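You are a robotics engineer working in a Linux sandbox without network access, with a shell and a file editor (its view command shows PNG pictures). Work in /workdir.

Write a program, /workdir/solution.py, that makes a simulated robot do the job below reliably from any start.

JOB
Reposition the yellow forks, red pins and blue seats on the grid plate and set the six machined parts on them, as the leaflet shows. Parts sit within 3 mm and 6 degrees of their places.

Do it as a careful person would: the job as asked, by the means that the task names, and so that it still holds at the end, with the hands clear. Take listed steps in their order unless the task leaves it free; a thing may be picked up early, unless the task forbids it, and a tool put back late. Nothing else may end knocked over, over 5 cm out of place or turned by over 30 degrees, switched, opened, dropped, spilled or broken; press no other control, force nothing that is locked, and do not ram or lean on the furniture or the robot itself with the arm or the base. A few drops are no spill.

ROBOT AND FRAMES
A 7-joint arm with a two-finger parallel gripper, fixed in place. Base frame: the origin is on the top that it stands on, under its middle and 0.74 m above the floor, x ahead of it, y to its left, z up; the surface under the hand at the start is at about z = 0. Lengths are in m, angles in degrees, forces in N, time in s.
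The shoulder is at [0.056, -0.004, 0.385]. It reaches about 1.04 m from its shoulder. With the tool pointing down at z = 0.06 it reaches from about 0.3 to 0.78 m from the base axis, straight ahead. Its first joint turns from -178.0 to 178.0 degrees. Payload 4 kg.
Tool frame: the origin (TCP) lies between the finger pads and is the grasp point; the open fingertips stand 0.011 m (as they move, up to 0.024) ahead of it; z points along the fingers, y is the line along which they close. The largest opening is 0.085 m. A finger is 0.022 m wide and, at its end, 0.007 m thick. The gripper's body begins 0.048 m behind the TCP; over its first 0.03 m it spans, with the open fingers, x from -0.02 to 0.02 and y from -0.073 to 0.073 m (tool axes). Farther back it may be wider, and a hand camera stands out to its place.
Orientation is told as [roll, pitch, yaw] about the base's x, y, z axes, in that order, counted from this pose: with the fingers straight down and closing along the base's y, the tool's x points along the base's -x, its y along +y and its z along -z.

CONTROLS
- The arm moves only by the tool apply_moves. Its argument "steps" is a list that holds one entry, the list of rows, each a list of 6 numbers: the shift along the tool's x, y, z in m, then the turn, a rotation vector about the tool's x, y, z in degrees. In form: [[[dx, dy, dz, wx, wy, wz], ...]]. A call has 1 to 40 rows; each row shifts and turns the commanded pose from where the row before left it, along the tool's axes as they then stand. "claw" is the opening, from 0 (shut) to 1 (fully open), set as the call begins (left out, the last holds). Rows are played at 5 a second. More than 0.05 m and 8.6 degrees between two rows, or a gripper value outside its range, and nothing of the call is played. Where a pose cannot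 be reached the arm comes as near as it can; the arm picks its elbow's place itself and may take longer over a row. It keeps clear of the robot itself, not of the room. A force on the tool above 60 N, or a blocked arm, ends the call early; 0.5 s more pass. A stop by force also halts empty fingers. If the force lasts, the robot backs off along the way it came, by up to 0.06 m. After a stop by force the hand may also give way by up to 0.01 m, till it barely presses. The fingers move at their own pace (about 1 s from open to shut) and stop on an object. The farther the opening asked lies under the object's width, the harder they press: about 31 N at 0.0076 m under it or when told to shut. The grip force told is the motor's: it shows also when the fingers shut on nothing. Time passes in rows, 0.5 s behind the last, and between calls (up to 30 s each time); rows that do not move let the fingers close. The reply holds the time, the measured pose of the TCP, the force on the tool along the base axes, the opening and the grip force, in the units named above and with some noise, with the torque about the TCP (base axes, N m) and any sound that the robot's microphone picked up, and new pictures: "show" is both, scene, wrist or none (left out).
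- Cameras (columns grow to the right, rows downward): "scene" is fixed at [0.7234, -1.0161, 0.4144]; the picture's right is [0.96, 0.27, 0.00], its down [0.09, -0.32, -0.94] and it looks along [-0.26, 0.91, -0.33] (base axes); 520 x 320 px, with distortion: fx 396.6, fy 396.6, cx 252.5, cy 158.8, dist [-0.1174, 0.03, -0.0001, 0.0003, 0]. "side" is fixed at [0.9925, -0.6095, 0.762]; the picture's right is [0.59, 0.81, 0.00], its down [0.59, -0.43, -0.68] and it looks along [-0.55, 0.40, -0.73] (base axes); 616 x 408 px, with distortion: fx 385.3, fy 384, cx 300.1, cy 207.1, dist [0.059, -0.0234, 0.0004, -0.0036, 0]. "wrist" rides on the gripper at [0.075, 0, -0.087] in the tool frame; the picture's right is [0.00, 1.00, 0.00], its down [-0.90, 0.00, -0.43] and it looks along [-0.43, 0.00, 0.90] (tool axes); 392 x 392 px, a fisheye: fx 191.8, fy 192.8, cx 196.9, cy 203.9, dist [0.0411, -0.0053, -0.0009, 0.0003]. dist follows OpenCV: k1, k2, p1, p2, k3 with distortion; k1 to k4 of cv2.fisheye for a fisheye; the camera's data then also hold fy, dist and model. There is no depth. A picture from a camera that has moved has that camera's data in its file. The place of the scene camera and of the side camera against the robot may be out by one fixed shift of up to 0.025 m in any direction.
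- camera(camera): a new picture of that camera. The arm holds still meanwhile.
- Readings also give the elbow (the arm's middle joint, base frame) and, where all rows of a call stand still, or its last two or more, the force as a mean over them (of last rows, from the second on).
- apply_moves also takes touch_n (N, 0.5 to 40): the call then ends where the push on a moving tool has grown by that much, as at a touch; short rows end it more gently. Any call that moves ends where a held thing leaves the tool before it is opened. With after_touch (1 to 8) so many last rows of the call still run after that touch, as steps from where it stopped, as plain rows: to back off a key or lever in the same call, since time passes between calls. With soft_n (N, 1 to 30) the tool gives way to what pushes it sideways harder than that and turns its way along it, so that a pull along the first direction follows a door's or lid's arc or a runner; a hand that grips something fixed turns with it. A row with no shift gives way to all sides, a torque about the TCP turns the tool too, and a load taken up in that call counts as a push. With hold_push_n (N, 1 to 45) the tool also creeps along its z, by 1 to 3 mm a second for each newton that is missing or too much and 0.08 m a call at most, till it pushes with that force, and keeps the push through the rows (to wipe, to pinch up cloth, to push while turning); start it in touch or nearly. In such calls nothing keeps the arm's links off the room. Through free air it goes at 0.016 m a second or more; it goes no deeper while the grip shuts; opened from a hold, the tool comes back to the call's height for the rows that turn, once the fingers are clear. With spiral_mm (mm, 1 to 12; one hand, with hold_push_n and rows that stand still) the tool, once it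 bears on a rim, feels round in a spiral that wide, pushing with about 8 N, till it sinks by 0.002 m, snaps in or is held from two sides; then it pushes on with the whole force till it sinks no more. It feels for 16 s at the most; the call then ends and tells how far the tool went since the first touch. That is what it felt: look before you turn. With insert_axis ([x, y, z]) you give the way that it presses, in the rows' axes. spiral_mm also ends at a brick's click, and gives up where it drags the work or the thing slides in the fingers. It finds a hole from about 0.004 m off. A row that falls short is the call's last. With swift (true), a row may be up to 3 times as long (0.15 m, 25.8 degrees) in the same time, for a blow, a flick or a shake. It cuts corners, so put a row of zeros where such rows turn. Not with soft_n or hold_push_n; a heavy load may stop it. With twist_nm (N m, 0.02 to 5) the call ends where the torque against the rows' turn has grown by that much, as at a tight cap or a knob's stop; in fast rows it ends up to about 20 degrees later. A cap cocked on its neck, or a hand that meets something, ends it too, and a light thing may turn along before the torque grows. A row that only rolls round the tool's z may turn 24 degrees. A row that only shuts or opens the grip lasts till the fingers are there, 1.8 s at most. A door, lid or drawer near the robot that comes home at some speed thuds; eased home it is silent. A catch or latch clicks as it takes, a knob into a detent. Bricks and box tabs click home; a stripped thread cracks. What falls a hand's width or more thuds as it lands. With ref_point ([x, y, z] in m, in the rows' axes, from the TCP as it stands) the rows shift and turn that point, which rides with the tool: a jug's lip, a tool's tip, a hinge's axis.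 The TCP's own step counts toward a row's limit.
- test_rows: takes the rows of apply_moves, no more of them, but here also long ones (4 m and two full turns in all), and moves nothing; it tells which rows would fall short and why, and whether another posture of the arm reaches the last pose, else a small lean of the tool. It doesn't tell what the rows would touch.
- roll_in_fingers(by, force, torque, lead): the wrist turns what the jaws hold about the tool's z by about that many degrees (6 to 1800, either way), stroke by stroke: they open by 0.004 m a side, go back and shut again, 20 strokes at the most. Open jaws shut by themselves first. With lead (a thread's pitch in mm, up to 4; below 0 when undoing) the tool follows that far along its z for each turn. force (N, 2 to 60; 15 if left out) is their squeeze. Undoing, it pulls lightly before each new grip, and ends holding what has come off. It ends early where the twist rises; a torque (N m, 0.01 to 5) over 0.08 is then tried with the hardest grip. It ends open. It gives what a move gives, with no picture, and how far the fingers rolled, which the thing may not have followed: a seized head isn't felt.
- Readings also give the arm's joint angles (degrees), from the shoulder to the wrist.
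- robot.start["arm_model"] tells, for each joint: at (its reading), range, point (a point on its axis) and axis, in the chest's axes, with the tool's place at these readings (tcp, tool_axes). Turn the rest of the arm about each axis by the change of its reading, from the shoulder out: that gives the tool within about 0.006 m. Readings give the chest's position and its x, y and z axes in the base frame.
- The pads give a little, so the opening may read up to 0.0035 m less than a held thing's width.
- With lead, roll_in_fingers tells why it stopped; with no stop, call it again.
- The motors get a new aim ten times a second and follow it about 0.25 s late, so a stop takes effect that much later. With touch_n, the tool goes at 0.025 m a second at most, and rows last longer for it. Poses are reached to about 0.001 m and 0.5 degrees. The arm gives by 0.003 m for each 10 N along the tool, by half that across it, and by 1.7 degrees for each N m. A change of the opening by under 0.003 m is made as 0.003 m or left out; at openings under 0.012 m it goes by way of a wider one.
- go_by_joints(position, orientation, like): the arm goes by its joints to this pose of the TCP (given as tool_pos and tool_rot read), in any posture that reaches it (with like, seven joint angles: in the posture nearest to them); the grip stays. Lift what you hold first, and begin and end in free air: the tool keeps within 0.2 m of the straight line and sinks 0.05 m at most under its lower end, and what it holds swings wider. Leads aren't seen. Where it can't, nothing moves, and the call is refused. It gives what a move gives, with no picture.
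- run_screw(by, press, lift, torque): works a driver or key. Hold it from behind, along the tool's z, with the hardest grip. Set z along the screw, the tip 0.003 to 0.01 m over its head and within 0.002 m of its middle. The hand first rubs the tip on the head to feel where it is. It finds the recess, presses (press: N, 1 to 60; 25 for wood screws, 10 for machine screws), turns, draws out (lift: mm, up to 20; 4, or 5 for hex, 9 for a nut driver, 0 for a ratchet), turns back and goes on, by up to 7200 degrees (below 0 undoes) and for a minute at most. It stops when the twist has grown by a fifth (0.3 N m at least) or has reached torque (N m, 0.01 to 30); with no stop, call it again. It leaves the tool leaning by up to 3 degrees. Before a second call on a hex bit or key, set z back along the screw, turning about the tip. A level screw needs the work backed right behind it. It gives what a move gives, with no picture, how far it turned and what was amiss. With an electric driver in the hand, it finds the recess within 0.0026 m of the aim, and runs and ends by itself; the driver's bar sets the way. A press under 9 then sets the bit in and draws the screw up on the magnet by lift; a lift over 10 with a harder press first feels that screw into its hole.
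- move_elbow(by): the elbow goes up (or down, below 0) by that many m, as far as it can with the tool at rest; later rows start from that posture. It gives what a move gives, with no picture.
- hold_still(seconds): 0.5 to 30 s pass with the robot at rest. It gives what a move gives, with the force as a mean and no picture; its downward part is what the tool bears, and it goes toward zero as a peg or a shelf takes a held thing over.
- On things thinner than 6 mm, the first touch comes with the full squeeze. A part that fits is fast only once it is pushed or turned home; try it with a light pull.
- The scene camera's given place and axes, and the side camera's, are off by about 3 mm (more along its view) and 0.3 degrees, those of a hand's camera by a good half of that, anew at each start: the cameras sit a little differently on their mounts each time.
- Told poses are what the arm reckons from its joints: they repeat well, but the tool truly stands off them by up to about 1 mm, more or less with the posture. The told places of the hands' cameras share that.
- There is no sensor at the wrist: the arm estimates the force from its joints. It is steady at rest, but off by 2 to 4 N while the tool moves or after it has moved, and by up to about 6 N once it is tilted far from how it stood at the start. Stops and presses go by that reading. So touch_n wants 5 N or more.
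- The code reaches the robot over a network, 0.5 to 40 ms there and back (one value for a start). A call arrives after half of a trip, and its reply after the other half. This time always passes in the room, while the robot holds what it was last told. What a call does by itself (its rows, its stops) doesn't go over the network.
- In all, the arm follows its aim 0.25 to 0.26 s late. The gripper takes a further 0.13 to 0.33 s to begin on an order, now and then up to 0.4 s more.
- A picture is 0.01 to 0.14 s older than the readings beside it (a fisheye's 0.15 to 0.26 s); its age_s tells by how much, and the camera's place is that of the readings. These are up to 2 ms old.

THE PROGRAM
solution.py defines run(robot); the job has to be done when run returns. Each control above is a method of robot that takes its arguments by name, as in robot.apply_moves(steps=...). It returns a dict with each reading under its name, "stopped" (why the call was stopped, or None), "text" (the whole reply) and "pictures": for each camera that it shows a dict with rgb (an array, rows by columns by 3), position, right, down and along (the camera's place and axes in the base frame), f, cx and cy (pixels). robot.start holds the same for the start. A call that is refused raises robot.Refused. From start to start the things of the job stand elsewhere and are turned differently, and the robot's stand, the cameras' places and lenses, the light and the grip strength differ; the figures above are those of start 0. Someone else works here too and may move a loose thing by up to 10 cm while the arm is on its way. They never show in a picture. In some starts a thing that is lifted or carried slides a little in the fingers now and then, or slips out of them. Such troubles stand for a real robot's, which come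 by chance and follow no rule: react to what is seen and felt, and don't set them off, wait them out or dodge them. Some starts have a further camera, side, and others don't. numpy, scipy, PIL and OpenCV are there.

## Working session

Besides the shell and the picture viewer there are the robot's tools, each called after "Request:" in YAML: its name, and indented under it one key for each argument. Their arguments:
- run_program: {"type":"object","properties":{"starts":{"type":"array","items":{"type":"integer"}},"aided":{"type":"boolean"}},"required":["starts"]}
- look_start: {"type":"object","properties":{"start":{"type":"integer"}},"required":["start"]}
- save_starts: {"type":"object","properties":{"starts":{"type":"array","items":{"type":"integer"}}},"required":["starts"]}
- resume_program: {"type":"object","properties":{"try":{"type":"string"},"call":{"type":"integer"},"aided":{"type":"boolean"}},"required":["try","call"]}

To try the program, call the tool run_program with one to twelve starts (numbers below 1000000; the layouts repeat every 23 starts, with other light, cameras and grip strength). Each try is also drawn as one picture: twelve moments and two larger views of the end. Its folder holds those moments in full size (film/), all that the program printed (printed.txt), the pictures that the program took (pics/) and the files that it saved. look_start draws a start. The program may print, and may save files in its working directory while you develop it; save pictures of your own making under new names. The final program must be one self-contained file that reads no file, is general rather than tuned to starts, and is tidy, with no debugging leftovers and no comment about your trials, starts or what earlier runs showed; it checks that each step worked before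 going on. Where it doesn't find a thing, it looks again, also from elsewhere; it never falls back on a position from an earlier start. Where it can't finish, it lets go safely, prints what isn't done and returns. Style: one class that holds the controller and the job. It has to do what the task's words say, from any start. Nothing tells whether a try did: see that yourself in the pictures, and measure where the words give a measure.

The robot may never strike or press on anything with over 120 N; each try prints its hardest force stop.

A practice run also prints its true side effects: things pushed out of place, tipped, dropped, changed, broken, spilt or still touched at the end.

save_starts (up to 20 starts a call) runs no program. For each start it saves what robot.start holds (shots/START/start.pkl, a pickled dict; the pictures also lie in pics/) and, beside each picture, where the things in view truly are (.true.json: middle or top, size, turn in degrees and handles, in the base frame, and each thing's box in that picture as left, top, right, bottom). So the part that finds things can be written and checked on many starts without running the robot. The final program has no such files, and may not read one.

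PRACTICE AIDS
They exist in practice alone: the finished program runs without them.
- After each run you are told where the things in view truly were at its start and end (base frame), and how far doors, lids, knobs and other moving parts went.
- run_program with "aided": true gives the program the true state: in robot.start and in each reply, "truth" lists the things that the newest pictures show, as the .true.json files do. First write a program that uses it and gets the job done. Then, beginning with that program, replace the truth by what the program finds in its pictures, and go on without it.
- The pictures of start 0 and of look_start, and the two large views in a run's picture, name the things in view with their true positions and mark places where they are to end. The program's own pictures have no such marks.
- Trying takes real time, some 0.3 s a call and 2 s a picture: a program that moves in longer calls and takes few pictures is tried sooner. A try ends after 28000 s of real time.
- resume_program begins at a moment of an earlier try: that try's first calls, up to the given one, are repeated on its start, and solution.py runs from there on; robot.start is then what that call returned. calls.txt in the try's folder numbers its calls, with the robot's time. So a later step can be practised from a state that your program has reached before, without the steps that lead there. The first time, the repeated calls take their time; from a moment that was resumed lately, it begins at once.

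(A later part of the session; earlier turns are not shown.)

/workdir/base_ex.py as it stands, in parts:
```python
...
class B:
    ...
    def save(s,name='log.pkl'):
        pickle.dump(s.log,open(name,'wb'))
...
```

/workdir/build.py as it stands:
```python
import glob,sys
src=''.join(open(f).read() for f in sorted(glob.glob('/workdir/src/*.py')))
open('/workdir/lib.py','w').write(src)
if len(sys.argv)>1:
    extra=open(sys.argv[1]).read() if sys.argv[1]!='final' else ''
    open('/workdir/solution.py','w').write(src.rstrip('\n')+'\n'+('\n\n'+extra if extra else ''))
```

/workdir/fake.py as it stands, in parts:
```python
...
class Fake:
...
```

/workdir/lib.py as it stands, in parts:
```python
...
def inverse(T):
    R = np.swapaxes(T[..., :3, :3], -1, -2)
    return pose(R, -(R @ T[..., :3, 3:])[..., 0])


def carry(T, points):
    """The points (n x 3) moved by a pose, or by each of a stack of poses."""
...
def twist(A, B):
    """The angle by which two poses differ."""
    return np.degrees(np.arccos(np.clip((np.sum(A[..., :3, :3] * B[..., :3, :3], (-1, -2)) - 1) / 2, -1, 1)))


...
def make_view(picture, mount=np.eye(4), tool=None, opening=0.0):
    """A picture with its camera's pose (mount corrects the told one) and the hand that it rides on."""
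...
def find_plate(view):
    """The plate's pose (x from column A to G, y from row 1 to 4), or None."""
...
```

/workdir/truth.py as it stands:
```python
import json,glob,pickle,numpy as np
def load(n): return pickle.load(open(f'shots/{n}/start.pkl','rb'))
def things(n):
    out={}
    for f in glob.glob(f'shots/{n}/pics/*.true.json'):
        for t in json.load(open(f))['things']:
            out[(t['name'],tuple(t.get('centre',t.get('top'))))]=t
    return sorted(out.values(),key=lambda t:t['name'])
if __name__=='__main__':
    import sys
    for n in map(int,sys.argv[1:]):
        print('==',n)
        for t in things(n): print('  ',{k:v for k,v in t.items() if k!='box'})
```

```bash
cd /workdir; cat pv.py; cat src/d_plate.py; sed -n 1,150p src/f_find.py; cat runs/035_start1039/calls.txt | cut -c1-110 | grep -n camera; ls runs/035_start1039/pics
```

```text
# views from the saved pictures of a run without log; calibration from a logged run of the same start
from t16 import *
import json
np.set_printoptions(precision=1,suppress=True)
def pic(run,n,d,opening=0.085):
    js=json.load(open(f'runs/{run}/pics/{n:03d}_wrist.json')); js['rgb']=cv2.imread(f'runs/{run}/pics/{n:03d}_wrist.png')[...,::-1]
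    e=d['log'][0]['view']; cam=inverse(e['tool'])@e['told']
    v=make_view(js,d['mount']); v.tool=v.told@inverse(cam); v.opening=opening
    classify(v,d['white']); weigh(v,d['plate'],d['leaflet']); return v
# ---------------------------------------------------------------- the plate

PITCH, PLATE_TOP = 60 * MM, 20 * MM
PLATE_HALF = np.array([220, 125]) * MM
PLATE_BOX = np.r_[-PLATE_HALF, -PLATE_TOP], np.r_[PLATE_HALF, -1.5 * MM]
HOLE_NAMES = [column + row for column in "ABCDEFG" for row in "1234"]
HOLES = np.array([[(i - 3) * PITCH, (j - 1.5) * PITCH, 0] for i in range(7) for j in range(4)])
RED_CORNER = np.array([-213, -118, 0]) * MM


def dark_spots(view):
    """Places at the plate's height that look like its holes."""
    step = 2 * MM
    eye = view.T[:3, 3]
    grid = level_grid(np.arange(0.05, 1.1, step), np.arange(-0.85, 0.85, step), PLATE_TOP)
    flat = sample(view.rgb.astype(np.float32), project(view, grid))
    grey = np.log(flat.mean(2) + 8)
    ring = cv2.getStructuringElement(cv2.MORPH_ELLIPSE, (15, 15))
    depth = cv2.GaussianBlur(cv2.morphologyEx(grey, cv2.MORPH_BLACKHAT, ring), (0, 0), 2.5)
    peak = (depth == cv2.dilate(depth, ring)) & (depth > 0.2)
    peak &= unit(eye - grid)[..., 2] > 0.25
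    order = np.argsort(-depth[peak])[:200]
    return grid[peak][order, :2]


def find_plate(view):
    """The plate's pose (x from column A to G, y from row 1 to 4), or None."""
    spots = dark_spots(view) @ [1, 1j]
    apart = spots[None] - spots[:, None]
    best, cells = 0, None
    for i, j in zip(*np.nonzero(np.triu(abs(abs(apart) - PITCH) < 5 * MM))):
        origin, step = spots[i], apart[i, j]
        for reach in (1.5, 3.5, 6.5):
            at = (spots - origin) / step
            near = (abs(at - np.round(at)) < 0.1) & (abs(at) < reach)
            if near.sum() < 4:
                break
            design = np.stack([np.ones(near.sum()), np.round(at[near])], 1)
            origin, step = np.linalg.lstsq(design, spots[near], rcond=None)[0]
        if near.sum() > best and abs(abs(step) - PITCH) < 5 * MM:
            best, cells, lattice = near.sum(), np.round(at[near]), (origin, step)
    if best < 14:
        return None
    windows = []
    for way in (1, 1j):
        c = cells / way
        for a, b in itertools.product(range(-6, 1), range(-3, 1)):
            inside = (c.real > a - 0.5) & (c.real < a + 6.5) & (c.imag > b - 0.5) & (c.imag < b + 3.5)
            windows.append((inside.sum(), lattice[0] + lattice[1] * way * complex(a + 3, b + 1.5), lattice[1] * way))
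    windows.sort(key=lambda w: -w[0])
    if windows[0][0] < max(14, windows[1][0] + 2):
        return None
    _, middle, along = windows[0]
    plates = [pose(turn(Z, np.angle(along, deg=True) + flip), [middle.real, middle.imag, PLATE_TOP])
              for flip in (0, 180)]
    patch = RED_CORNER + level_grid(*[np.linspace(-4 * MM, 4 * MM, 5)] * 2, 0).reshape(-1, 3)
    colours = [sample(view.rgb.astype(np.float32), project(view, carry(T, patch))) for T in plates]
    red = [np.mean(c[:, 0] > 1.35 * np.maximum(c[:, 1], c[:, 2]) + 5) for c in colours]
    if abs(red[0] - red[1]) < 0.25:
        return None
    return plates[int(np.argmax(red))]


def measure_holes(view, plate, reach=6 * MM):
    """Numbers and pixels of the empty holes that the view shows clearly."""
    step, half = 0.5 * MM, 23
    slack = round(reach / step)
    radius = np.hypot(*np.mgrid[-half:half + 1, -half:half + 1]) * step
    template = (soft(radius, 5.7 * MM, MM) + soft(radius, 9 * MM, MM)).astype(np.float32)
    side = np.arange(-half - slack, half + slack + 1) * step
    patch = level_grid(side, side, 0) @ plate[:3, :3].T
    grey = view.rgb.mean(2, dtype=np.float32)
    holes = carry(plate, HOLES)
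    steep = unit(view.T[:3, 3] - holes)[:, 2] > 0.3
    numbers, pixels = [], []
    for k in np.nonzero(steep & in_sight(view, holes))[0]:
        fit = cv2.matchTemplate(sample(grey, project(view, holes[k] + patch)), template, cv2.TM_CCOEFF_NORMED)
        _, top, _, (x, y) = cv2.minMaxLoc(fit)
        if top > 0.85 and 0 < min(x, y) and max(x, y) < 2 * slack:
            lines = (fit[y, x - 1:x + 2], fit[y - 1:y + 2, x])
            fine = [0.5 * (a - c) / min(a + c - 2 * b, -1e-9) for a, b, c in lines]
            numbers.append(k)
            pixels.append(project(view, carry(plate, HOLES[k] + np.r_[np.add([x, y], fine) - slack, 0] * step)))
    return np.array(numbers, int), np.reshape(pixels, (-1, 2))


def calibrate(views, plate):
    """The plate's pose and the hand camera's true mount, from the holes in several views."""
    seen = [(view, *measure_holes(view, plate, 10 * MM)) for view in views]
    seen = [s for s in seen if len(s[1]) >= 6]
    doubt = np.r_[[20, 20, 0.3, 20], [1.5] * 3, [3] * 3, np.tile([0.5] * 3 + [0.7] * 3, len(seen))] * MM

    def place(x):
        return plate @ small_pose(np.r_[x[:3], 0, 0, x[3]])

    def misfit(x):
        errors = [x / doubt * 0.15]
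        for k, (view, numbers, pixels) in enumerate(seen):
            moved = Record(**{**vars(view), "T": view.told @ small_pose(x[4:10]) @ small_pose(x[10 + 6 * k:])})
            errors.append((project(moved, carry(place(x), HOLES[numbers])) - pixels).ravel())
        return np.concatenate(errors)

    x = least_squares(misfit, np.zeros(len(doubt)), x_scale=doubt, loss="soft_l1", f_scale=0.4).x
    return place(x), small_pose(x[4:10])


def plate_as_seen(view, plate):
    """The plate's pose according to this view, which shares the arm's small errors."""
    numbers, pixels = measure_holes(view, plate, 4 * MM)
    if len(numbers) < 3:
        return plate
    pivot = pose(p=HOLES[numbers].mean(0))
    doubt = np.array([1.5, 1.5, 1.2, 1.5, 1.5, 2]) * MM

    def place(x):
        return plate @ pivot @ small_pose(x) @ inverse(pivot)

    def misfit(x):
        return np.r_[x / doubt * 0.2, (project(view, carry(place(x), HOLES[numbers])) - pixels).ravel()]

    return place(least_squares(misfit, np.zeros(6), x_scale=doubt, loss="soft_l1", f_scale=0.3).x)


# ---------------------------------------------------------------- finding things

COUNTS = {"fork": 2, "shaft": 1, "seat": 3, "pin": 4, "brass bush": 1, "tie bar": 1, "nylon bush": 1,
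          "pillow block": 1, "steel bush": 1}
ROUND = ("pin", "seat", "brass bush", "steel bush", "nylon bush")
# The usual ways to lie and those that a thing can be left in, as roll and pitch.
LYING = {"fork": [(roll, 0) for roll in (0, 8, -8, -56, -66, -90, 56, 66, 113)] + [(0, 90), (0, -90)],
         "pin": [(0, 0), (90, 0)], "seat": [(0, 0), (43, 0), (90, 0), (180, 0)], "shaft": [(0, 0)],
         "pillow block": [(0, 0), (90, 0), (180, 0), (0, 125)], "tie bar": [(0, 0), (90, 0), (0, 90)],
         **{bush: [(0, 0), (84, 0), (180, 0)] for bush in ROUND[2:]}}
STABLE = {"fork": [(-90, 0), (113, 0)], "pin": [(90, 0)], "seat": [(90, 0)], "shaft": [(0, 0)],
          "tie bar": [(0, 0), (0, 90)], "pillow block": [(0, 0), (90, 0)],
          **dict.fromkeys(ROUND[2:], [(0, 0), (84, 0)])}
PEGGED, SHANK, PERCH = ("fork", "pin", "seat"), 13 * MM, 16 * MM
MATES = [{"pin", "pillow block"}, {"pin", "tie bar"}] + [{"seat", bush} for bush in ROUND[2:]]
LEAFLET_WIDTH, LEAFLET_HEIGHT, LEAFLET_SLOPE = 0.42, 0.27, 2.0
BENCH = np.array([[-0.68, -0.41], [0.68, 0.40]])
BENCH_PARTS = [(0, 0), (0.35, 0.15), (0.3, -0.2), (0, -0.25), (-0.3, -0.2), (-0.35, 0.15), (-0.56, 0.26), (-0.56, 0),
               (-0.56, -0.26), (0.56, -0.26), (0.56, 0), (0.56, 0.26), (0.12, 0.05), (-0.12, 0.05)]


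def make_thing(kind, shape, T, quality=0.0, merit=0.0):
    """A thing at a pose.  lead tells how sure it is which of its ends is which."""
    return Record(kind=kind, shape=shape, T=T, quality=quality, merit=merit, lead=1.0)


def white_balance(views, plate):
    """The colour cast of the camera, from the grey plate."""
    points = carry(plate, HOLES[:23] + [PITCH / 2, 0, 0])
    colours = np.concatenate([sample(v.rgb.astype(np.float32), project(v, points))[in_sight(v, points)] for v in views])
    return np.exp(np.median(np.log(colours + 4) - np.log(colours + 4).mean(1, keepdims=True), 0))


def find_leaflet(views, plate):
    """The pose of the middle of the leaflet's foot: the line where the bench stops showing."""
    along = np.arange(-0.4, 0.4, 4 * MM)
    behind = np.arange(0.135, 0.32, MM)
    best, foot = -1, None
    for angle in np.arange(-21, 21.1, 0.75):
        frame = plate @ pose(turn(Z, angle), -PLATE_TOP * Z)
        grid = carry(frame, level_grid(along, behind, 0))
        bench = np.max([sample(v.maps["bench"] * v.usable, project(v, grid)) for v in views], 0)
        step = (bench[:-8] + bench[2:-6] - bench[6:-2] - bench[8:]) / 2
        fit = cv2.blur(step, (round(LEAFLET_WIDTH / (4 * MM)), 1), borderType=cv2.BORDER_CONSTANT)
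        _, top, _, (i, j) = cv2.minMaxLoc(fit)
        if top > best:
            best, foot = top, frame @ pose(p=[along[i], behind[j + 4], 0])
    return foot if best > 0.3 else None


def has_shifted(leaflet, views):
    """Whether the views show the bench where the leaflet's foot should hide it."""
    strip = carry(leaflet, level_grid(np.linspace(-0.45, 0.45, 40) * LEAFLET_WIDTH, np.array([12 * MM]), 0))
    return np.max([sample(v.maps["bench"] * v.usable, project(v, strip)) for v in views], 0, initial=0).mean() > 0.2


def wall_heights(points, plate, leaflet):
    """How high the leaflet and the bench's back stand over the points."""
    local = carry(inverse(leaflet), points)
    lean = np.minimum(local[..., 1] * LEAFLET_SLOPE + 6 * MM, LEAFLET_HEIGHT)
    under = (abs(local[..., 0]) < LEAFLET_WIDTH / 2 + 8 * MM) & (local[..., 1] > -MM)
    return np.where(carry(inverse(plate), points)[..., 1] > BENCH[1, 1], 1.0, lean * under).astype(np.float32)


def weigh(view, plate, leaflet):
    """Adds to the view, for each colour, what each pixel says for a thing being there and how much it counts."""
    view.plate, pixels = plate, np.mgrid[:view.rgb.shape[1], :view.rgb.shape[0]].T
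    ground = on_level(view, pixels, 0)
    low, top = (carry(inverse(plate), p)[..., :2] for p in (ground, on_level(view, pixels, PLATE_TOP)))
    over = [np.all(abs(p) < PLATE_HALF + 4 * MM, -1) for p in (low, top)]
    face = np.all(abs(top) < PLATE_HALF - 24 * MM, -1)
    hole = np.linalg.norm((top + HOLES[0, :2] + PITCH / 2) % PITCH - PITCH / 2, axis=-1) < 11 * MM
    bench = np.all((low > BENCH[0]) & (low < BENCH[1]), -1) & (wall_heights(ground, plate, leaflet) == 0)
    bench &= ~over[0] & ~over[1] & (stand_distance(ground) > 0.01)
    grey = view.image.mean(2)
    bare = face & ~hole & (view.usable * view.maps["metal"] > 0.5)
    filled = np.clip(np.where(bare, grey, local_mean(grey, bare, 10)), 0, 255).astype(np.uint8)
    usual = np.where(face, cv2.medianBlur(filled, 51), local_mean(grey, view.maps["bench"], 25))
    level = view.level = np.log((grey + 6) / (usual + 6))
    odd = np.where(face, soft(abs(level), 0.15, 0.15), 1) * view.maps["metal"]
    # Steel may be as grey as the plate, but it is never as even.
    slope = np.hypot(*np.gradient(cv2.GaussianBlur(np.log(grey + 12), (0, 0), 0.7)))
    plain = cv2.erode((view.maps["metal"] > 0.5).astype(np.uint8) & ~hole & face, np.ones((5, 5), np.uint8))
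    rough = soft(cv2.GaussianBlur(np.minimum(slope, 0.15) * plain, (0, 0), 1.8), 0.04, 0.03) * view.maps["metal"]
    counts = view.usable * (bench + 0.6 * (face & ~hole))
    corner = np.linalg.norm(top - RED_CORNER[:2], axis=-1) < 22 * MM
    says = {"red": (view.maps["red"], view.usable * ~corner), "blue": (view.maps["blue"], view.usable),
            "yellow": (view.maps["yellow"], view.usable), "brass": (view.maps["brass"], view.usable),
            "black": (odd * (1 - soft(level, -0.35, 0.3)), counts),
            "metal": (np.maximum(odd * soft(level, -0.6, 0.3), rough), counts)}
    view.evidence = {colour: np.dstack([share * weight, weight]).astype(np.float32)
                     for colour, (share, weight) in says.items()}


def colour_share(views, colour, points):
    """How much the views agree that the points have the colour."""
    total = np.zeros(points.shape[:-1] + (2,), np.float32) + [0.04, 0.2]
    for view in views:
        near = 0.1 / np.sum((points - view.T[:3, 3]) ** 2, -1, keepdims=True)
        total += sample(view.evidence[colour], project(view, points)) * np.minimum(near, 3)
    return total[..., 0] / total[..., 1]


def apart_from(views, things, colour):
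    """Copies of the views in which those of the things that have the colour say nothing about it."""
    copies = []
    for view in views:
        free = np.ones(view.rgb.shape[:2] + (1,), np.uint8)
        for thing in (t for t in things if t.shape.colour == colour):
            pixels = project(view, carry(thing.T, thing.shape.skin))
            cv2.fillConvexPoly(free, cv2.convexHull(np.round(pixels).astype(np.int32)), 0)
        copies.append(Record(**{**vars(view), "evidence": {colour: view.evidence[colour] * free}}))
    return copies


def colour_spots(views, colour, middle, reach):
    """Places within reach of a point where something of the colour seems to be."""
    xs, ys = (np.arange(m - reach, m + reach, 5 * MM) for m in middle[:2])
    share = np.max([colour_share(views, colour, level_grid(xs, ys, z)) for z in (0.012, 0.025, 0.038, 0.055)], 0)
    share = cv2.GaussianBlur(share, (0, 0), 1.2)
    peak = (share == cv2.dilate(share, np.ones((9, 9), np.uint8))) & (share > 0.3)
    return level_grid(xs, ys, 0)[peak][np.argsort(-share[peak])[:14]]


def up_in(kind, roll, pitch):
    """Which way is up in the frame of a thing that lies so, with all the ways that come to the same."""
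    return symmetries(kind, 1)[:, :3, :3] @ (turn(Y, pitch) @ turn(X, roll))[2]


def leanings(kind):
    """Rolls and pitches, evenly spread, that come near to every way in which the thing could be propped up."""
    lies = list(LYING[kind])
    ups = np.concatenate([up_in(kind, *lie) for lie in lies])
    for pitch, roll in itertools.product(sorted(range(-90, 91, 6), key=abs), range(0, 360, 6)):
        up = (turn(Y, pitch) @ turn(X, roll))[2]
        if angle_between(ups, up).min() > 19:
            lies.append((roll, pitch))
            ups = np.r_[ups, up_in(kind, roll, pitch)]
    return lies


def resting(kind, shape, lies):
    """The thing at the origin in each of these ways and at every heading, with points in it and round it."""
    ways = []
    for roll, pitch in lies:
        R = turn(Y, pitch) @ turn(X, roll)
        at = shape.skin @ R.T
        T = pose(R, -np.r_[(R @ shape.middle)[:2], at[:, 2].min()])
        at, inner = carry(T, shape.skin), carry(T, shape.inner)
        if shape.colour == "metal":
000_scene.json
000_scene.png
000_side.json
000_side.png
000_wrist.json
000_wrist.png
```

```bash
cd /workdir && cat runs/035_start1039/calls.txt | cut -c1-200 | head -70; rm -f v/a.png; python3 - <<'E'
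from PIL import Image
ims=[Image.open(f'runs/035_start1039/pics/000_{n}.png') for n in ('wrist','scene','side')]
W=Image.new('RGB',(sum(i.width for i in ims),max(i.height for i in ims))); x=0
for im in ims: W.paste(im,(x,0)); x+=im.width
W.save('v/a.png')
E
```

```text
1 13.9 s apply_moves
2 14.9 s apply_moves
3 16.2 s apply_moves
4 18.3 s apply_moves
5 19.1 s apply_moves
6 20.2 s apply_moves
7 21.9 s apply_moves
8 22.9 s apply_moves
9 25.9 s apply_moves
10 28.3 s apply_moves
11 29.3 s apply_moves
12 30.6 s apply_moves
13 32.7 s apply_moves
14 33.8 s apply_moves
15 34.7 s apply_moves
16 36.4 s apply_moves
17 37.3 s apply_moves
18 38.2 s apply_moves
19 40.0 s apply_moves
20 41.0 s apply_moves
21 41.9 s apply_moves
22 43.6 s apply_moves
23 44.5 s apply_moves
24 45.4 s apply_moves
25 47.2 s apply_moves
26 48.0 s apply_moves
27 48.8 s apply_moves
28 50.3 s apply_moves
29 51.2 s apply_moves
30 52.3 s apply_moves
31 54.2 s apply_moves
32 55.2 s apply_moves
33 56.2 s apply_moves
34 58.4 s apply_moves
35 59.6 s apply_moves
36 60.5 s apply_moves
37 62.9 s apply_moves
38 63.7 s apply_moves
39 64.6 s apply_moves
40 66.6 s apply_moves
41 67.4 s apply_moves
42 68.3 s apply_moves
43 70.2 s apply_moves
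44 71.2 s apply_moves
45 72.2 s apply_moves
46 74.4 s apply_moves
47 75.3 s apply_moves
48 76.3 s apply_moves
49 78.3 s apply_moves
50 79.2 s apply_moves
51 80.0 s apply_moves
52 81.8 s apply_moves
53 82.8 s apply_moves
54 83.8 s apply_moves
55 86.0 s apply_moves
56 87.0 s apply_moves
57 87.9 s apply_moves
58 89.9 s apply_moves
59 90.9 s apply_moves
60 91.8 s apply_moves
61 93.9 s apply_moves
62 95.0 s apply_moves
63 96.1 s apply_moves
64 98.1 s apply_moves
```

View /workdir/v/a.png

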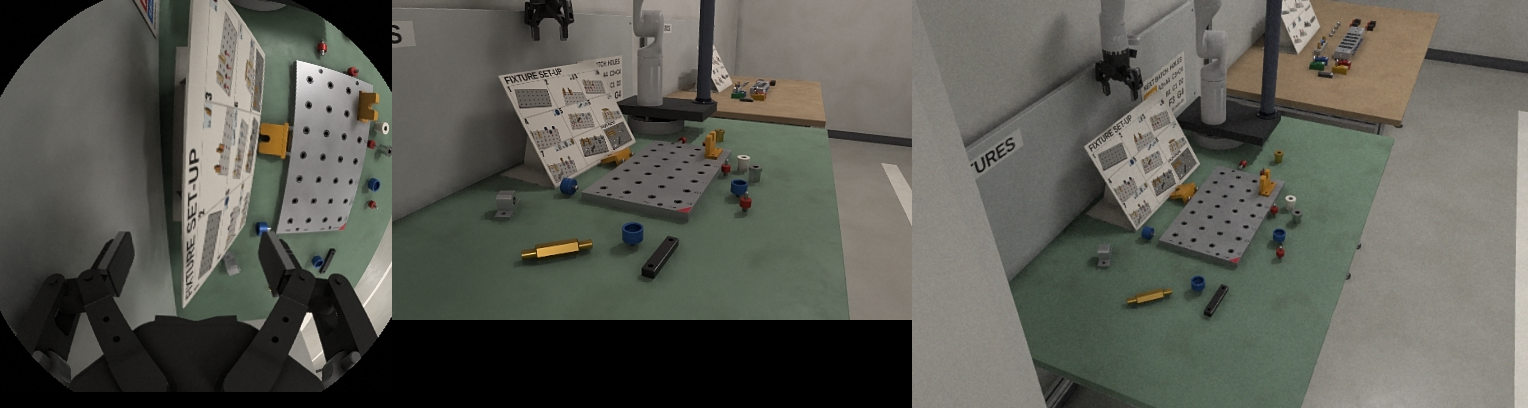

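Request:
save_starts:
  starts: [1039,2004,2005,2006,2027,2028,2029,2050,2051,2052,2073,2074,2075,2096,2097,2098,2119,2120,2121,2142]

```text
shots/1039: start.pkl, pics/000_scene.true.json, pics/000_wrist.true.json, pics/000_side.true.json
shots/2004: start.pkl, pics/000_scene.true.json, pics/000_wrist.true.json, pics/000_side.true.json
shots/2005: start.pkl, pics/000_scene.true.json, pics/000_wrist.true.json, pics/000_side.true.json
shots/2006: start.pkl, pics/000_scene.true.json, pics/000_wrist.true.json, pics/000_side.true.json
shots/2027: start.pkl, pics/000_scene.true.json, pics/000_wrist.true.json, pics/000_side.true.json
shots/2028: start.pkl, pics/000_scene.true.json, pics/000_wrist.true.json, pics/000_side.true.json
shots/2029: start.pkl, pics/000_scene.true.json, pics/000_wrist.true.json, pics/000_side.true.json
shots/2050: start.pkl, pics/000_scene.true.json, pics/000_wrist.true.json, pics/000_side.true.json
shots/2051: start.pkl, pics/000_scene.true.json, pics/000_wrist.true.json, pics/000_side.true.json
shots/2052: start.pkl, pics/000_scene.true.json, pics/000_wrist.true.json, pics/000_side.true.json
shots/2073: start.pkl, pics/000_scene.true.json, pics/000_wrist.true.json, pics/000_side.true.json
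shots/2074: start.pkl, pics/000_scene.true.json, pics/000_wrist.true.json, pics/000_side.true.json
shots/2075: start.pkl, pics/000_scene.true.json, pics/000_wrist.true.json, pics/000_side.true.json
shots/2096: start.pkl, pics/000_scene.true.json, pics/000_wrist.true.json, pics/000_side.true.json
shots/2097: start.pkl, pics/000_scene.true.json, pics/000_wrist.true.json, pics/000_side.true.json
shots/2098: start.pkl, pics/000_scene.true.json, pics/000_wrist.true.json, pics/000_side.true.json
shots/2119: start.pkl, pics/000_scene.true.json, pics/000_wrist.true.json, pics/000_side.true.json
shots/2120: start.pkl, pics/000_scene.true.json, pics/000_wrist.true.json, pics/000_side.true.json
shots/2121: start.pkl, pics/000_scene.true.json, pics/000_wrist.true.json, pics/000_side.true.json
shots/2142: start.pkl, pics/000_scene.true.json, pics/000_wrist.true.json, pics/000_side.true.json
```

```bash
cd /workdir && cat fake.py; cat t19.py; cat sv.py | head -30
```

```text
# kinematic stand-in for the robot: no physics, no new pictures
from lib import *
from truth import load
class Fake:
    class Refused(Exception): pass
    def __init__(s,n):
        s.start=load(n); s.r=dict(s.start); s.t=0; s.calls=[]
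        s.T=pose(Rotation.from_euler('xyz',s.r['tool_rot'],degrees=True).as_matrix()@DOWN,s.r['tool_pos']); s.q=np.array(s.r['joint angles'])
        s.cam=inverse(s.T)@make_view(s.start['pictures']['wrist']).told
    def rep(s):
        s.r=dict(s.r); s.r.update({'tool_pos':s.T[:3,3].tolist(),'tool_rot':Rotation.from_matrix(s.T[:3,:3]@DOWN).as_euler('xyz',degrees=True).tolist(),'joint angles':s.q.tolist(),'time_s':s.t,'stopped':None}); return s.r
    def apply_moves(s,steps,claw=None,**k):
        assert 1<=len(steps[0])<=40
        for r in steps[0]:
            assert np.linalg.norm(r[:3])<=0.05 and np.linalg.norm(r[3:])<=8.6
            s.T=s.T@small_pose(np.r_[r[:3],np.radians(r[3:])]); q=postures(s.T)[0][0]; s.q=q[np.argmin(abs(q-s.q).sum(1))]; s.t+=0.2
        if claw is not None: s.r['gripper_width']=claw*0.085
        s.t+=0.5; s.calls.append('r%d'%len(steps[0])); return s.rep()
    def hold_still(s,seconds): return s.rep()
    def go_by_joints(s,position,orientation,like):
        q=np.array(like); d=abs(q-s.q).max(); s.t+=1+d/22; s.q=q; s.T=forward(q)[0]; s.calls.append('J%d'%d); return s.rep()
    def camera(s,camera):
        p=dict(s.start['pictures']['wrist']); T=s.T@s.cam; p.update(position=T[:3,3],right=T[:3,0],down=T[:3,1],along=T[:3,2]); s.calls.append('|'); return {'pictures':{'wrist':p}}
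if __name__=='__main__':
    import time
    for n in range(23):
        f=Fake(n); j=FixtureSetter(f); t=time.time()
        try: j.find_the_plate(); vs=j.survey()
        except Trouble as e: print(n,e); continue
        print(n,len(vs),round(f.t),'%.1f'%(time.time()-t),' '.join(f.calls))
# whole job on the kinematic stand-in: finds planner / route failures
from t6 import *
import lib; lib.plate_as_seen=lambda v,p:p; lib.make_shapes=lambda:SH
class J(FixtureSetter):
    def picture(s): return None
    def squared(s,v): return v
    def confirm(s,t,v): return True
    def review(s,v): return []
    def measure_grasp(s,v,t): pass
    def search(s,*a): s.things+=s.lost; s.lost=[]; print('search',end=' ')
    def open_to(s,w): FixtureSetter.open_to(s,w or s.w)
    def pick(s,t,m): s.w=m.width; s.n+=1; FixtureSetter.pick(s,t,m)
    def put(s,m): t=s.held; FixtureSetter.put(s,m); t.T=m.goal
    def drag(s,t): print('DRAG',t.kind,end=' '); T,by=plan_drag(t,s.room([t]),s.plate); t.T=shifted(t.T,by*0.5)
def make(n):
    pl,lf,F=pickle.load(open(f'cache/f{n}.pkl','rb'))
    j=J(Fake(n)); j.set_plate(pl); j.leaflet=lf; j.walls=wall_heights(map_grid(),pl,lf); j.n=j.vias=0
    j.things=[Record(lead=1,kind=k,shape=SH[k],T=T) for k,T in F]; return j
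if __name__=='__main__':
  for n in map(int,sys.argv[1:]):
    j=make(n); t0=time.time()
    try: j.fill_places()
    except (Trouble,SystemError) as e: print('STOP',e)
    print(n,'picks',j.n,'vias',j.vias,'sim %.0f cpu %.0f'%(j.robot.t,time.time()-t0),flush=True)
from ov import *
import glob,os
from truth import things as truth_things
def raw(n):
    pl,vs=pickle.load(open(glob.glob(f'runs/0[01][019]_start{n}/survey.pkl')[0],'rb'))
    return pl,[Record(**v) for v in vs]
def loadsv(n):
    f=f'cache/sv{n}.pkl'
    if not os.path.exists(f):
        pl,vs=raw(n)
        p=next((T for T in map(find_plate,vs) if T is not None),None)
        pl2,mount=calibrate(vs,pl if p is None else p)
        os.makedirs('cache',exist_ok=True); pickle.dump((pl2,mount,p is None),open(f,'wb'))
    pl,mount,miss=pickle.load(open(f,'rb')); _,vs=raw(n)
    for v in vs: v.T=v.told@mount
    return pl,vs,mount
SH=make_shapes()
def prep(n):
    pl,vs,mount=loadsv(n); w=white_balance(vs,pl)
    for v in vs: classify(v,w)
    lf=find_leaflet(vs,pl)
    for v in vs: weigh(v,pl,lf)
    return pl,vs,lf
def tr(n): return [dict(t,kind=NAME.get(t['name'],t['name'])) for t in truth_things(n) if NAME.get(t['name'],t['name']) in COUNTS]
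```

```bash
cd /workdir && export OMP_NUM_THREADS=1 OPENBLAS_NUM_THREADS=1 && python3 build.py final && cat > t68.py <<'E'
# start poses in the plate frame
from fake import *
import os,pickle,lib
np.set_printoptions(precision=3,suppress=True,linewidth=180)
for n in sorted(map(int,os.listdir('shots')),key=lambda n:(n%23,n)):
    f=Fake(n); pl,lf,F=pickle.load(open(f'cache/f{n%23}.pkl','rb'))
    print(n,n%23,f.T[:3,3],carry(inverse(pl),f.T[:3,3]),'yaw %.0f'%f.start['tool_rot'][2],np.round(f.q).astype(int),list(f.start['pictures']))
E
python3 t68.py
```

```text
0 0 [ 0.413 -0.377  0.277] [ 0.058 -0.26   0.257] yaw 0 [ -44   34    4   83   -3   62 -131] ['scene', 'wrist', 'side']
1 1 [ 0.433 -0.327  0.302] [0.016 0.192 0.282] yaw -0 [ -36   30    8   85   -4   65 -135] ['scene', 'wrist', 'side']
2 2 [ 0.542 -0.036  0.252] [-0.092  0.2    0.232] yaw 0 [  25   38   48   94  -31   62 -148] ['scene', 'wrist', 'side']
3 3 [0.474 0.175 0.334] [-0.074  0.04   0.314] yaw -0 [ -5  29 -43  90  21  69 138] ['scene', 'wrist', 'side']
2004 3 [0.104 0.423 0.335] [ 0.296 -0.208  0.315] yaw -0 [80 20 -6 96  2 64 94] ['scene', 'wrist', 'side']
2027 3 [0.333 0.429 0.317] [ 0.067 -0.214  0.297] yaw 0 [ 52  32  -8  81   5  68 119] ['scene', 'wrist', 'side']
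2050 3 [ 0.493 -0.032  0.326] [-0.093  0.247  0.306] yaw 0 [  32   27   54   97  -24   68 -152] ['scene', 'wrist', 'side']
2073 3 [0.207 0.48  0.348] [ 0.193 -0.266  0.328] yaw 0 [ 73  29   0  79   0  72 107] ['scene', 'wrist', 'side']
2096 3 [0.515 0.171 0.257] [-0.115  0.043  0.237] yaw -0 [ -2  38 -37  90  25  60 138] ['scene', 'wrist', 'side']
2119 3 [ 0.543 -0.016  0.293] [-0.143  0.231  0.273] yaw 0 [-33  40 -54  88  34  70 154] ['scene', 'wrist', 'side']
2142 3 [0.492 0.132 0.279] [-0.092  0.083  0.259] yaw 0 [-11  34 -44  96  26  61 140] ['scene', 'wrist', 'side']
4 4 [0.307 0.448 0.242] [ 0.143 -0.234  0.222] yaw 0 [ 57  37  -6  87   4  57 116] ['scene', 'wrist', 'side']
1039 4 [ 0.455 -0.131  0.35 ] [-0.005  0.345  0.33 ] yaw 0 [  20   23   54   97  -20   70 -141] ['scene', 'wrist', 'side']
2005 4 [0.305 0.45  0.291] [ 0.145 -0.235  0.271] yaw -0 [ 56  33  -8  83   5  64 114] ['scene', 'wrist', 'side']
2028 4 [ 0.353 -0.131  0.278] [0.097 0.346 0.258] yaw 0 [   8   13   39  121  -11   49 -143] ['scene', 'wrist', 'side']
2051 4 [0.164 0.393 0.277] [ 0.286 -0.178  0.257] yaw 0 [ 71  22  -6 105   3  53 102] ['scene', 'wrist', 'side']
2074 4 [0.314 0.444 0.276] [ 0.137 -0.23   0.256] yaw 0 [ 55  34  -8  84   5  62 116] ['scene', 'wrist', 'side']
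2097 4 [0.199 0.427 0.312] [ 0.251 -0.212  0.292] yaw -0 [ 66  24  -9  94   4  62 104] ['scene', 'wrist', 'side']
2120 4 [0.405 0.117 0.248] [0.045 0.097 0.228] yaw 0 [-13  26 -42 114  23  48 137] ['scene', 'wrist', 'side']
5 5 [0.223 0.434 0.251] [-0.277  0.149  0.231] yaw 0 [ 65  30  -6  96   4  53 108] ['scene', 'wrist', 'side']
2006 5 [ 0.543 -0.021  0.321] [ 0.043 -0.306  0.301] yaw 0 [  39   49   83   88  -49   86 -135] ['scene', 'wrist', 'side']
2029 5 [ 0.538 -0.077  0.279] [ 0.037 -0.362  0.259] yaw 0 [  18   35   45   91  -27   65 -147] ['scene', 'wrist', 'side']
2052 5 [ 0.456 -0.121  0.347] [-0.045 -0.406  0.327] yaw 0 [  19   22   50   98  -18   68 -144] ['scene', 'wrist', 'side']
2075 5 [ 0.541 -0.05   0.292] [ 0.041 -0.335  0.272] yaw 0 [  22   34   45   90  -26   66 -152] ['scene', 'wrist', 'side']
2098 5 [ 0.539 -0.028  0.293] [ 0.039 -0.314  0.273] yaw 0 [  29   36   54   91  -31   69 -149] ['scene', 'wrist', 'side']
2121 5 [0.523 0.147 0.301] [ 0.023 -0.138  0.281] yaw 0 [-10  37 -47  86  28  68 139] ['scene', 'wrist', 'side']
6 6 [0.561 0.001 0.32 ] [-0.039 -0.185  0.3  ] yaw 0 [-33  46 -66  81  42  80 147] ['scene', 'wrist', 'side']
7 7 [0.373 0.395 0.244] [-0.043 -0.3    0.224] yaw 0 [ 46  36  -9  88   7  56 123] ['scene', 'wrist', 'side']
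8 8 [ 0.51  -0.247  0.325] [-0.04  -0.082  0.305] yaw 0 [ -10   33   32   80  -18   72 -137] ['scene', 'wrist', 'side']
9 9 [ 0.524 -0.144  0.284] [-0.076 -0.429  0.264] yaw 0 [   9   35   43   90  -25   65 -141] ['scene', 'wrist', 'side']
10 10 [0.279 0.378 0.258] [ 0.221 -0.262  0.238] yaw 0 [ 54  27  -8 101   5  52 116] ['scene', 'wrist', 'side']
11 11 [0.399 0.179 0.252] [ 0.101 -0.014  0.232] yaw -0 [  7  24 -27 111  15  48 138] ['scene', 'wrist', 'side']
12 12 [0.354 0.223 0.258] [ 0.046 -0.008  0.238] yaw -0 [ 24  20 -16 113   7  47 135] ['scene', 'wrist', 'side']
13 13 [0.414 0.378 0.248] [ 0.035 -0.213  0.228] yaw 0 [ 42  37  -7  85   5  58 129] ['scene', 'wrist', 'side']
14 14 [0.245 0.452 0.251] [ 0.205 -0.237  0.231] yaw 0 [ 64  33  -6  91   4  56 109] ['scene', 'wrist', 'side']
15 15 [0.359 0.349 0.257] [-0.009 -0.184  0.237] yaw 0 [ 43  30  -9  96   5  54 126] ['scene', 'wrist', 'side']
16 16 [0.388 0.38  0.315] [ 0.111 -0.265  0.295] yaw -0 [ 49  30   0  83   0  67 131] ['scene', 'wrist', 'side']
17 17 [ 0.592 -0.053  0.25 ] [ 0.092 -0.338  0.23 ] yaw 0 [  20   44   47   82  -34   68 -148] ['scene', 'wrist', 'side']
18 18 [ 0.54  -0.064  0.271] [-0.073  0.052  0.251] yaw 0 [  20   36   45   92  -28   64 -148] ['scene', 'wrist', 'side']
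19 19 [ 0.503 -0.206  0.35 ] [-0.047 -0.441  0.33 ] yaw 0 [  -4   29   34   83  -17   73 -140] ['scene', 'wrist', 'side']
20 20 [0.147 0.436 0.263] [ 0.303 -0.221  0.243] yaw 0 [74 27 -7 99  4 53 98] ['scene', 'wrist', 'side']
21 21 [0.556 0.014 0.304] [-0.057  0.15   0.284] yaw 0 [-33  47 -67  84  44  78 144] ['scene', 'wrist', 'side']
22 22 [0.576 0.008 0.244] [-0.176  0.207  0.224] yaw 0 [-30  52 -61  85  46  71 144] ['scene', 'wrist', 'side']
```

Request:
save_starts:
  starts: [2303,2304,2312,2313,2314,2321,2322,2326,2327,2335,2336,2337,2344,2345,2349,2350,2358,2359,2360,2373]

```text
shots/2303: start.pkl, pics/000_scene.true.json, pics/000_wrist.true.json, pics/000_side.true.json
shots/2304: start.pkl, pics/000_scene.true.json, pics/000_wrist.true.json, pics/000_side.true.json
shots/2312: start.pkl, pics/000_scene.true.json, pics/000_wrist.true.json, pics/000_side.true.json
shots/2313: start.pkl, pics/000_scene.true.json, pics/000_wrist.true.json, pics/000_side.true.json
shots/2314: start.pkl, pics/000_scene.true.json, pics/000_wrist.true.json, pics/000_side.true.json
shots/2321: start.pkl, pics/000_scene.true.json, pics/000_wrist.true.json, pics/000_side.true.json
shots/2322: start.pkl, pics/000_scene.true.json, pics/000_wrist.true.json, pics/000_side.true.json
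shots/2326: start.pkl, pics/000_scene.true.json, pics/000_wrist.true.json, pics/000_side.true.json
shots/2327: start.pkl, pics/000_scene.true.json, pics/000_wrist.true.json, pics/000_side.true.json
shots/2335: start.pkl, pics/000_scene.true.json, pics/000_wrist.true.json, pics/000_side.true.json
shots/2336: start.pkl, pics/000_scene.true.json, pics/000_wrist.true.json, pics/000_side.true.json
shots/2337: start.pkl, pics/000_scene.true.json, pics/000_wrist.true.json, pics/000_side.true.json
shots/2344: start.pkl, pics/000_scene.true.json, pics/000_wrist.true.json, pics/000_side.true.json
shots/2345: start.pkl, pics/000_scene.true.json, pics/000_wrist.true.json, pics/000_side.true.json
shots/2349: start.pkl, pics/000_scene.true.json, pics/000_wrist.true.json, pics/000_side.true.json
shots/2350: start.pkl, pics/000_scene.true.json, pics/000_wrist.true.json, pics/000_side.true.json
shots/2358: start.pkl, pics/000_scene.true.json, pics/000_wrist.true.json, pics/000_side.true.json
start 2359: the simulator could not run this start; take another
shots/2360: start.pkl, pics/000_scene.true.json, pics/000_wrist.true.json, pics/000_side.true.json
shots/2373: start.pkl, pics/000_scene.true.json, pics/000_wrist.true.json, pics/000_side.true.json
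```

Request:
save_starts:
  starts: [2300,2301,2302,2306,2307,2308,2309,2310,2311,2315,2316,2317,2318,2319,2320,2323,2324,2325,2341,2343]

```text
shots/2300: start.pkl, pics/000_scene.true.json, pics/000_wrist.true.json, pics/000_side.true.json
shots/2301: start.pkl, pics/000_scene.true.json, pics/000_wrist.true.json, pics/000_side.true.json
shots/2302: start.pkl, pics/000_scene.true.json, pics/000_wrist.true.json, pics/000_side.true.json
shots/2306: start.pkl, pics/000_scene.true.json, pics/000_wrist.true.json, pics/000_side.true.json
shots/2307: start.pkl, pics/000_scene.true.json, pics/000_wrist.true.json, pics/000_side.true.json
shots/2308: start.pkl, pics/000_scene.true.json, pics/000_wrist.true.json, pics/000_side.true.json
shots/2309: start.pkl, pics/000_scene.true.json, pics/000_wrist.true.json, pics/000_side.true.json
shots/2310: start.pkl, pics/000_scene.true.json, pics/000_wrist.true.json, pics/000_side.true.json
shots/2311: start.pkl, pics/000_scene.true.json, pics/000_wrist.true.json, pics/000_side.true.json
shots/2315: start.pkl, pics/000_scene.true.json, pics/000_wrist.true.json, pics/000_side.true.json
shots/2316: start.pkl, pics/000_scene.true.json, pics/000_wrist.true.json, pics/000_side.true.json
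shots/2317: start.pkl, pics/000_scene.true.json, pics/000_wrist.true.json, pics/000_side.true.json
shots/2318: start.pkl, pics/000_scene.true.json, pics/000_wrist.true.json, pics/000_side.true.json
shots/2319: start.pkl, pics/000_scene.true.json, pics/000_wrist.true.json, pics/000_side.true.json
shots/2320: start.pkl, pics/000_scene.true.json, pics/000_wrist.true.json, pics/000_side.true.json
shots/2323: start.pkl, pics/000_scene.true.json, pics/000_wrist.true.json, pics/000_side.true.json
shots/2324: start.pkl, pics/000_scene.true.json, pics/000_wrist.true.json, pics/000_side.true.json
shots/2325: start.pkl, pics/000_scene.true.json, pics/000_wrist.true.json, pics/000_side.true.json
shots/2341: start.pkl, pics/000_scene.true.json, pics/000_wrist.true.json, pics/000_side.true.json
shots/2343: start.pkl, pics/000_scene.true.json, pics/000_wrist.true.json, pics/000_side.true.json
```

```bash
cd /workdir && export OMP_NUM_THREADS=1 OPENBLAS_NUM_THREADS=1; cat > t69.py <<'E'
# which start pictures give the plate, and how well
from fake import *
import os,pickle,lib
np.set_printoptions(precision=2,suppress=True,linewidth=180)
for n in sorted(map(int,os.listdir('shots')),key=lambda n:(n%23,n)):
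    f=Fake(n); pl,lf,F=pickle.load(open(f'cache/f{n%23}.pkl','rb')); out=[]
    for name in ('wrist','side','scene'):
        if name in f.start['pictures']:
            T=find_plate(make_view(f.start['pictures'][name]))
            out.append('-' if T is None else '%.0f/%.0f'%(np.linalg.norm((T-pl)[:3,3])*1e3,twist(T,pl)))
        else: out.append('x')
    p=carry(inverse(pl),f.T[:3,3])
    print(n,'y%.2f z%.2f'%(p[1],p[2]+0.02),*out,end=' | ')
E
python3 t69.py
```

```text
0 y-0.26 z0.28 4/0 12/0 47/0 | 2300 y-0.03 z0.34 5/0 19/0 41/0 | 2323 y0.04 z0.34 2/0 17/0 23/0 | 1 y0.19 z0.30 2/0 - - | 2301 y-0.26 z0.25 - - - | 2324 y0.08 z0.25 - 7/0 - | 2 y0.20 z0.25 2/0 14/0 9/0 | 2302 y-0.30 z0.33 - 27/0 38/0 | 2325 y-0.32 z0.30 - 25/0 28/0 | 3 y0.04 z0.33 0/0 10/0 26/0 | 2004 y-0.21 z0.33 3/0 9/0 11/0 | 2027 y-0.21 z0.32 2/0 32/0 23/1 | 2050 y0.25 z0.33 0/0 15/0 56/0 | 2073 y-0.27 z0.35 - 21/0 51/1 | 2096 y0.04 z0.26 - 10/0 32/0 | 2119 y0.23 z0.29 0/0 22/0 22/0 | 2142 y0.08 z0.28 1/0 15/0 14/0 | 2303 y-0.25 z0.27 3/0 26/0 26/0 | 2326 y-0.05 z0.30 1/0 24/0 25/1 | 2349 y-0.20 z0.27 2/0 19/0 3/0 | 4 y-0.23 z0.24 3/0 13/0 43/0 | 1039 y0.34 z0.35 3/0 31/0 - | 2005 y-0.24 z0.29 0/0 12/0 24/0 | 2028 y0.35 z0.28 - 4/0 10/0 | 2051 y-0.18 z0.28 - 12/0 27/0 | 2074 y-0.23 z0.28 3/0 5/0 25/0 | 2097 y-0.21 z0.31 3/0 20/0 28/0 | 2120 y0.10 z0.25 - 15/0 7/0 | 2304 y0.04 z0.29 - 5/0 33/1 | 2327 y-0.12 z0.25 1/1 - 58/0 | 2350 y0.15 z0.29 2/0 30/0 16/0 | 2373 y0.04 z0.30 1/0 31/0 15/0 | 5 y0.15 z0.25 - 11/0 15/0 | 2006 y-0.31 z0.32 2/0 19/0 33/0 | 2029 y-0.36 z0.28 2/0 3/0 13/0 | 2052 y-0.41 z0.35 4/0 6/0 15/0 | 2075 y-0.33 z0.29 6/0 18/0 35/0 | 2098 y-0.31 z0.29 3/0 7/0 23/0 | 2121 y-0.14 z0.30 2/0 29/0 45/0 | 6 y-0.18 z0.32 6/0 5/0 9/0 | 2306 y-0.34 z0.35 - 15/0 29/0 | 7 y-0.30 z0.24 5/0 47/0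 35/0 | 2307 y-0.10 z0.26 2/0 28/0 29/0 | 8 y-0.08 z0.33 3/0 13/0 36/0 | 2308 y0.20 z0.34 2/0 21/0 32/0 | 9 y-0.43 z0.28 4/0 31/0 57/0 | 2309 y-0.25 z0.33 1/0 8/0 25/1 | 10 y-0.26 z0.26 2/0 26/0 55/0 | 2310 y-0.31 z0.31 - 6/0 41/1 | 11 y-0.01 z0.25 1/0 - 53/0 | 2311 y-0.31 z0.29 - - 14/0 | 12 y-0.01 z0.26 3/0 14/0 39/1 | 2312 y0.05 z0.27 - 14/0 27/0 | 2335 y0.11 z0.35 1/0 21/0 23/0 | 2358 y0.01 z0.25 3/0 16/0 29/0 | 13 y-0.21 z0.25 5/0 22/0 18/0 | 2313 y-0.25 z0.33 - 8/0 9/0 | 2336 y0.32 z0.32 3/0 6/0 34/0 | 14 y-0.24 z0.25 2/0 34/0 26/0 | 2314 y-0.14 z0.34 3/0 22/0 - | 2337 y-0.07 z0.33 3/0 - 24/1 | 2360 y-0.25 z0.33 5/0 - - | 15 y-0.18 z0.26 1/0 - 29/0 | 2315 y-0.34 z0.28 - 29/0 29/0 | 16 y-0.27 z0.32 - 25/1 28/0 | 2316 y-0.17 z0.29 2/0 18/0 32/0 | 17 y-0.34 z0.25 - 6/0 24/0 | 2317 y-0.42 z0.25 - 17/0 26/1 | 18 y0.05 z0.27 2/0 12/0 17/0 | 2318 y0.11 z0.30 3/0 19/0 23/0 | 2341 y0.17 z0.25 2/0 3/0 17/0 | 19 y-0.44 z0.35 2/0 15/0 18/0 | 2319 y0.08 z0.27 1/0 6/0 20/0 | 20 y-0.22 z0.26 - 13/0 19/0 | 2320 y0.30 z0.35 - 12/0 25/0 | 2343 y-0.11 z0.25 2/0 29/0 9/0 | 21 y0.15 z0.30 2/0 10/0 29/0 | 2321 y-0.11 z0.33 3/0 33/0 14/0 | 2344 y0.32 z0.28 - 2/0 48/0 | 22 y0.21 z0.24 - 24/0 4/0 | 2322 y0.01 z0.26 4/0 6/0 28/0 | 2345 y0.01 z0.33 2/0 24/0 - | 
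```

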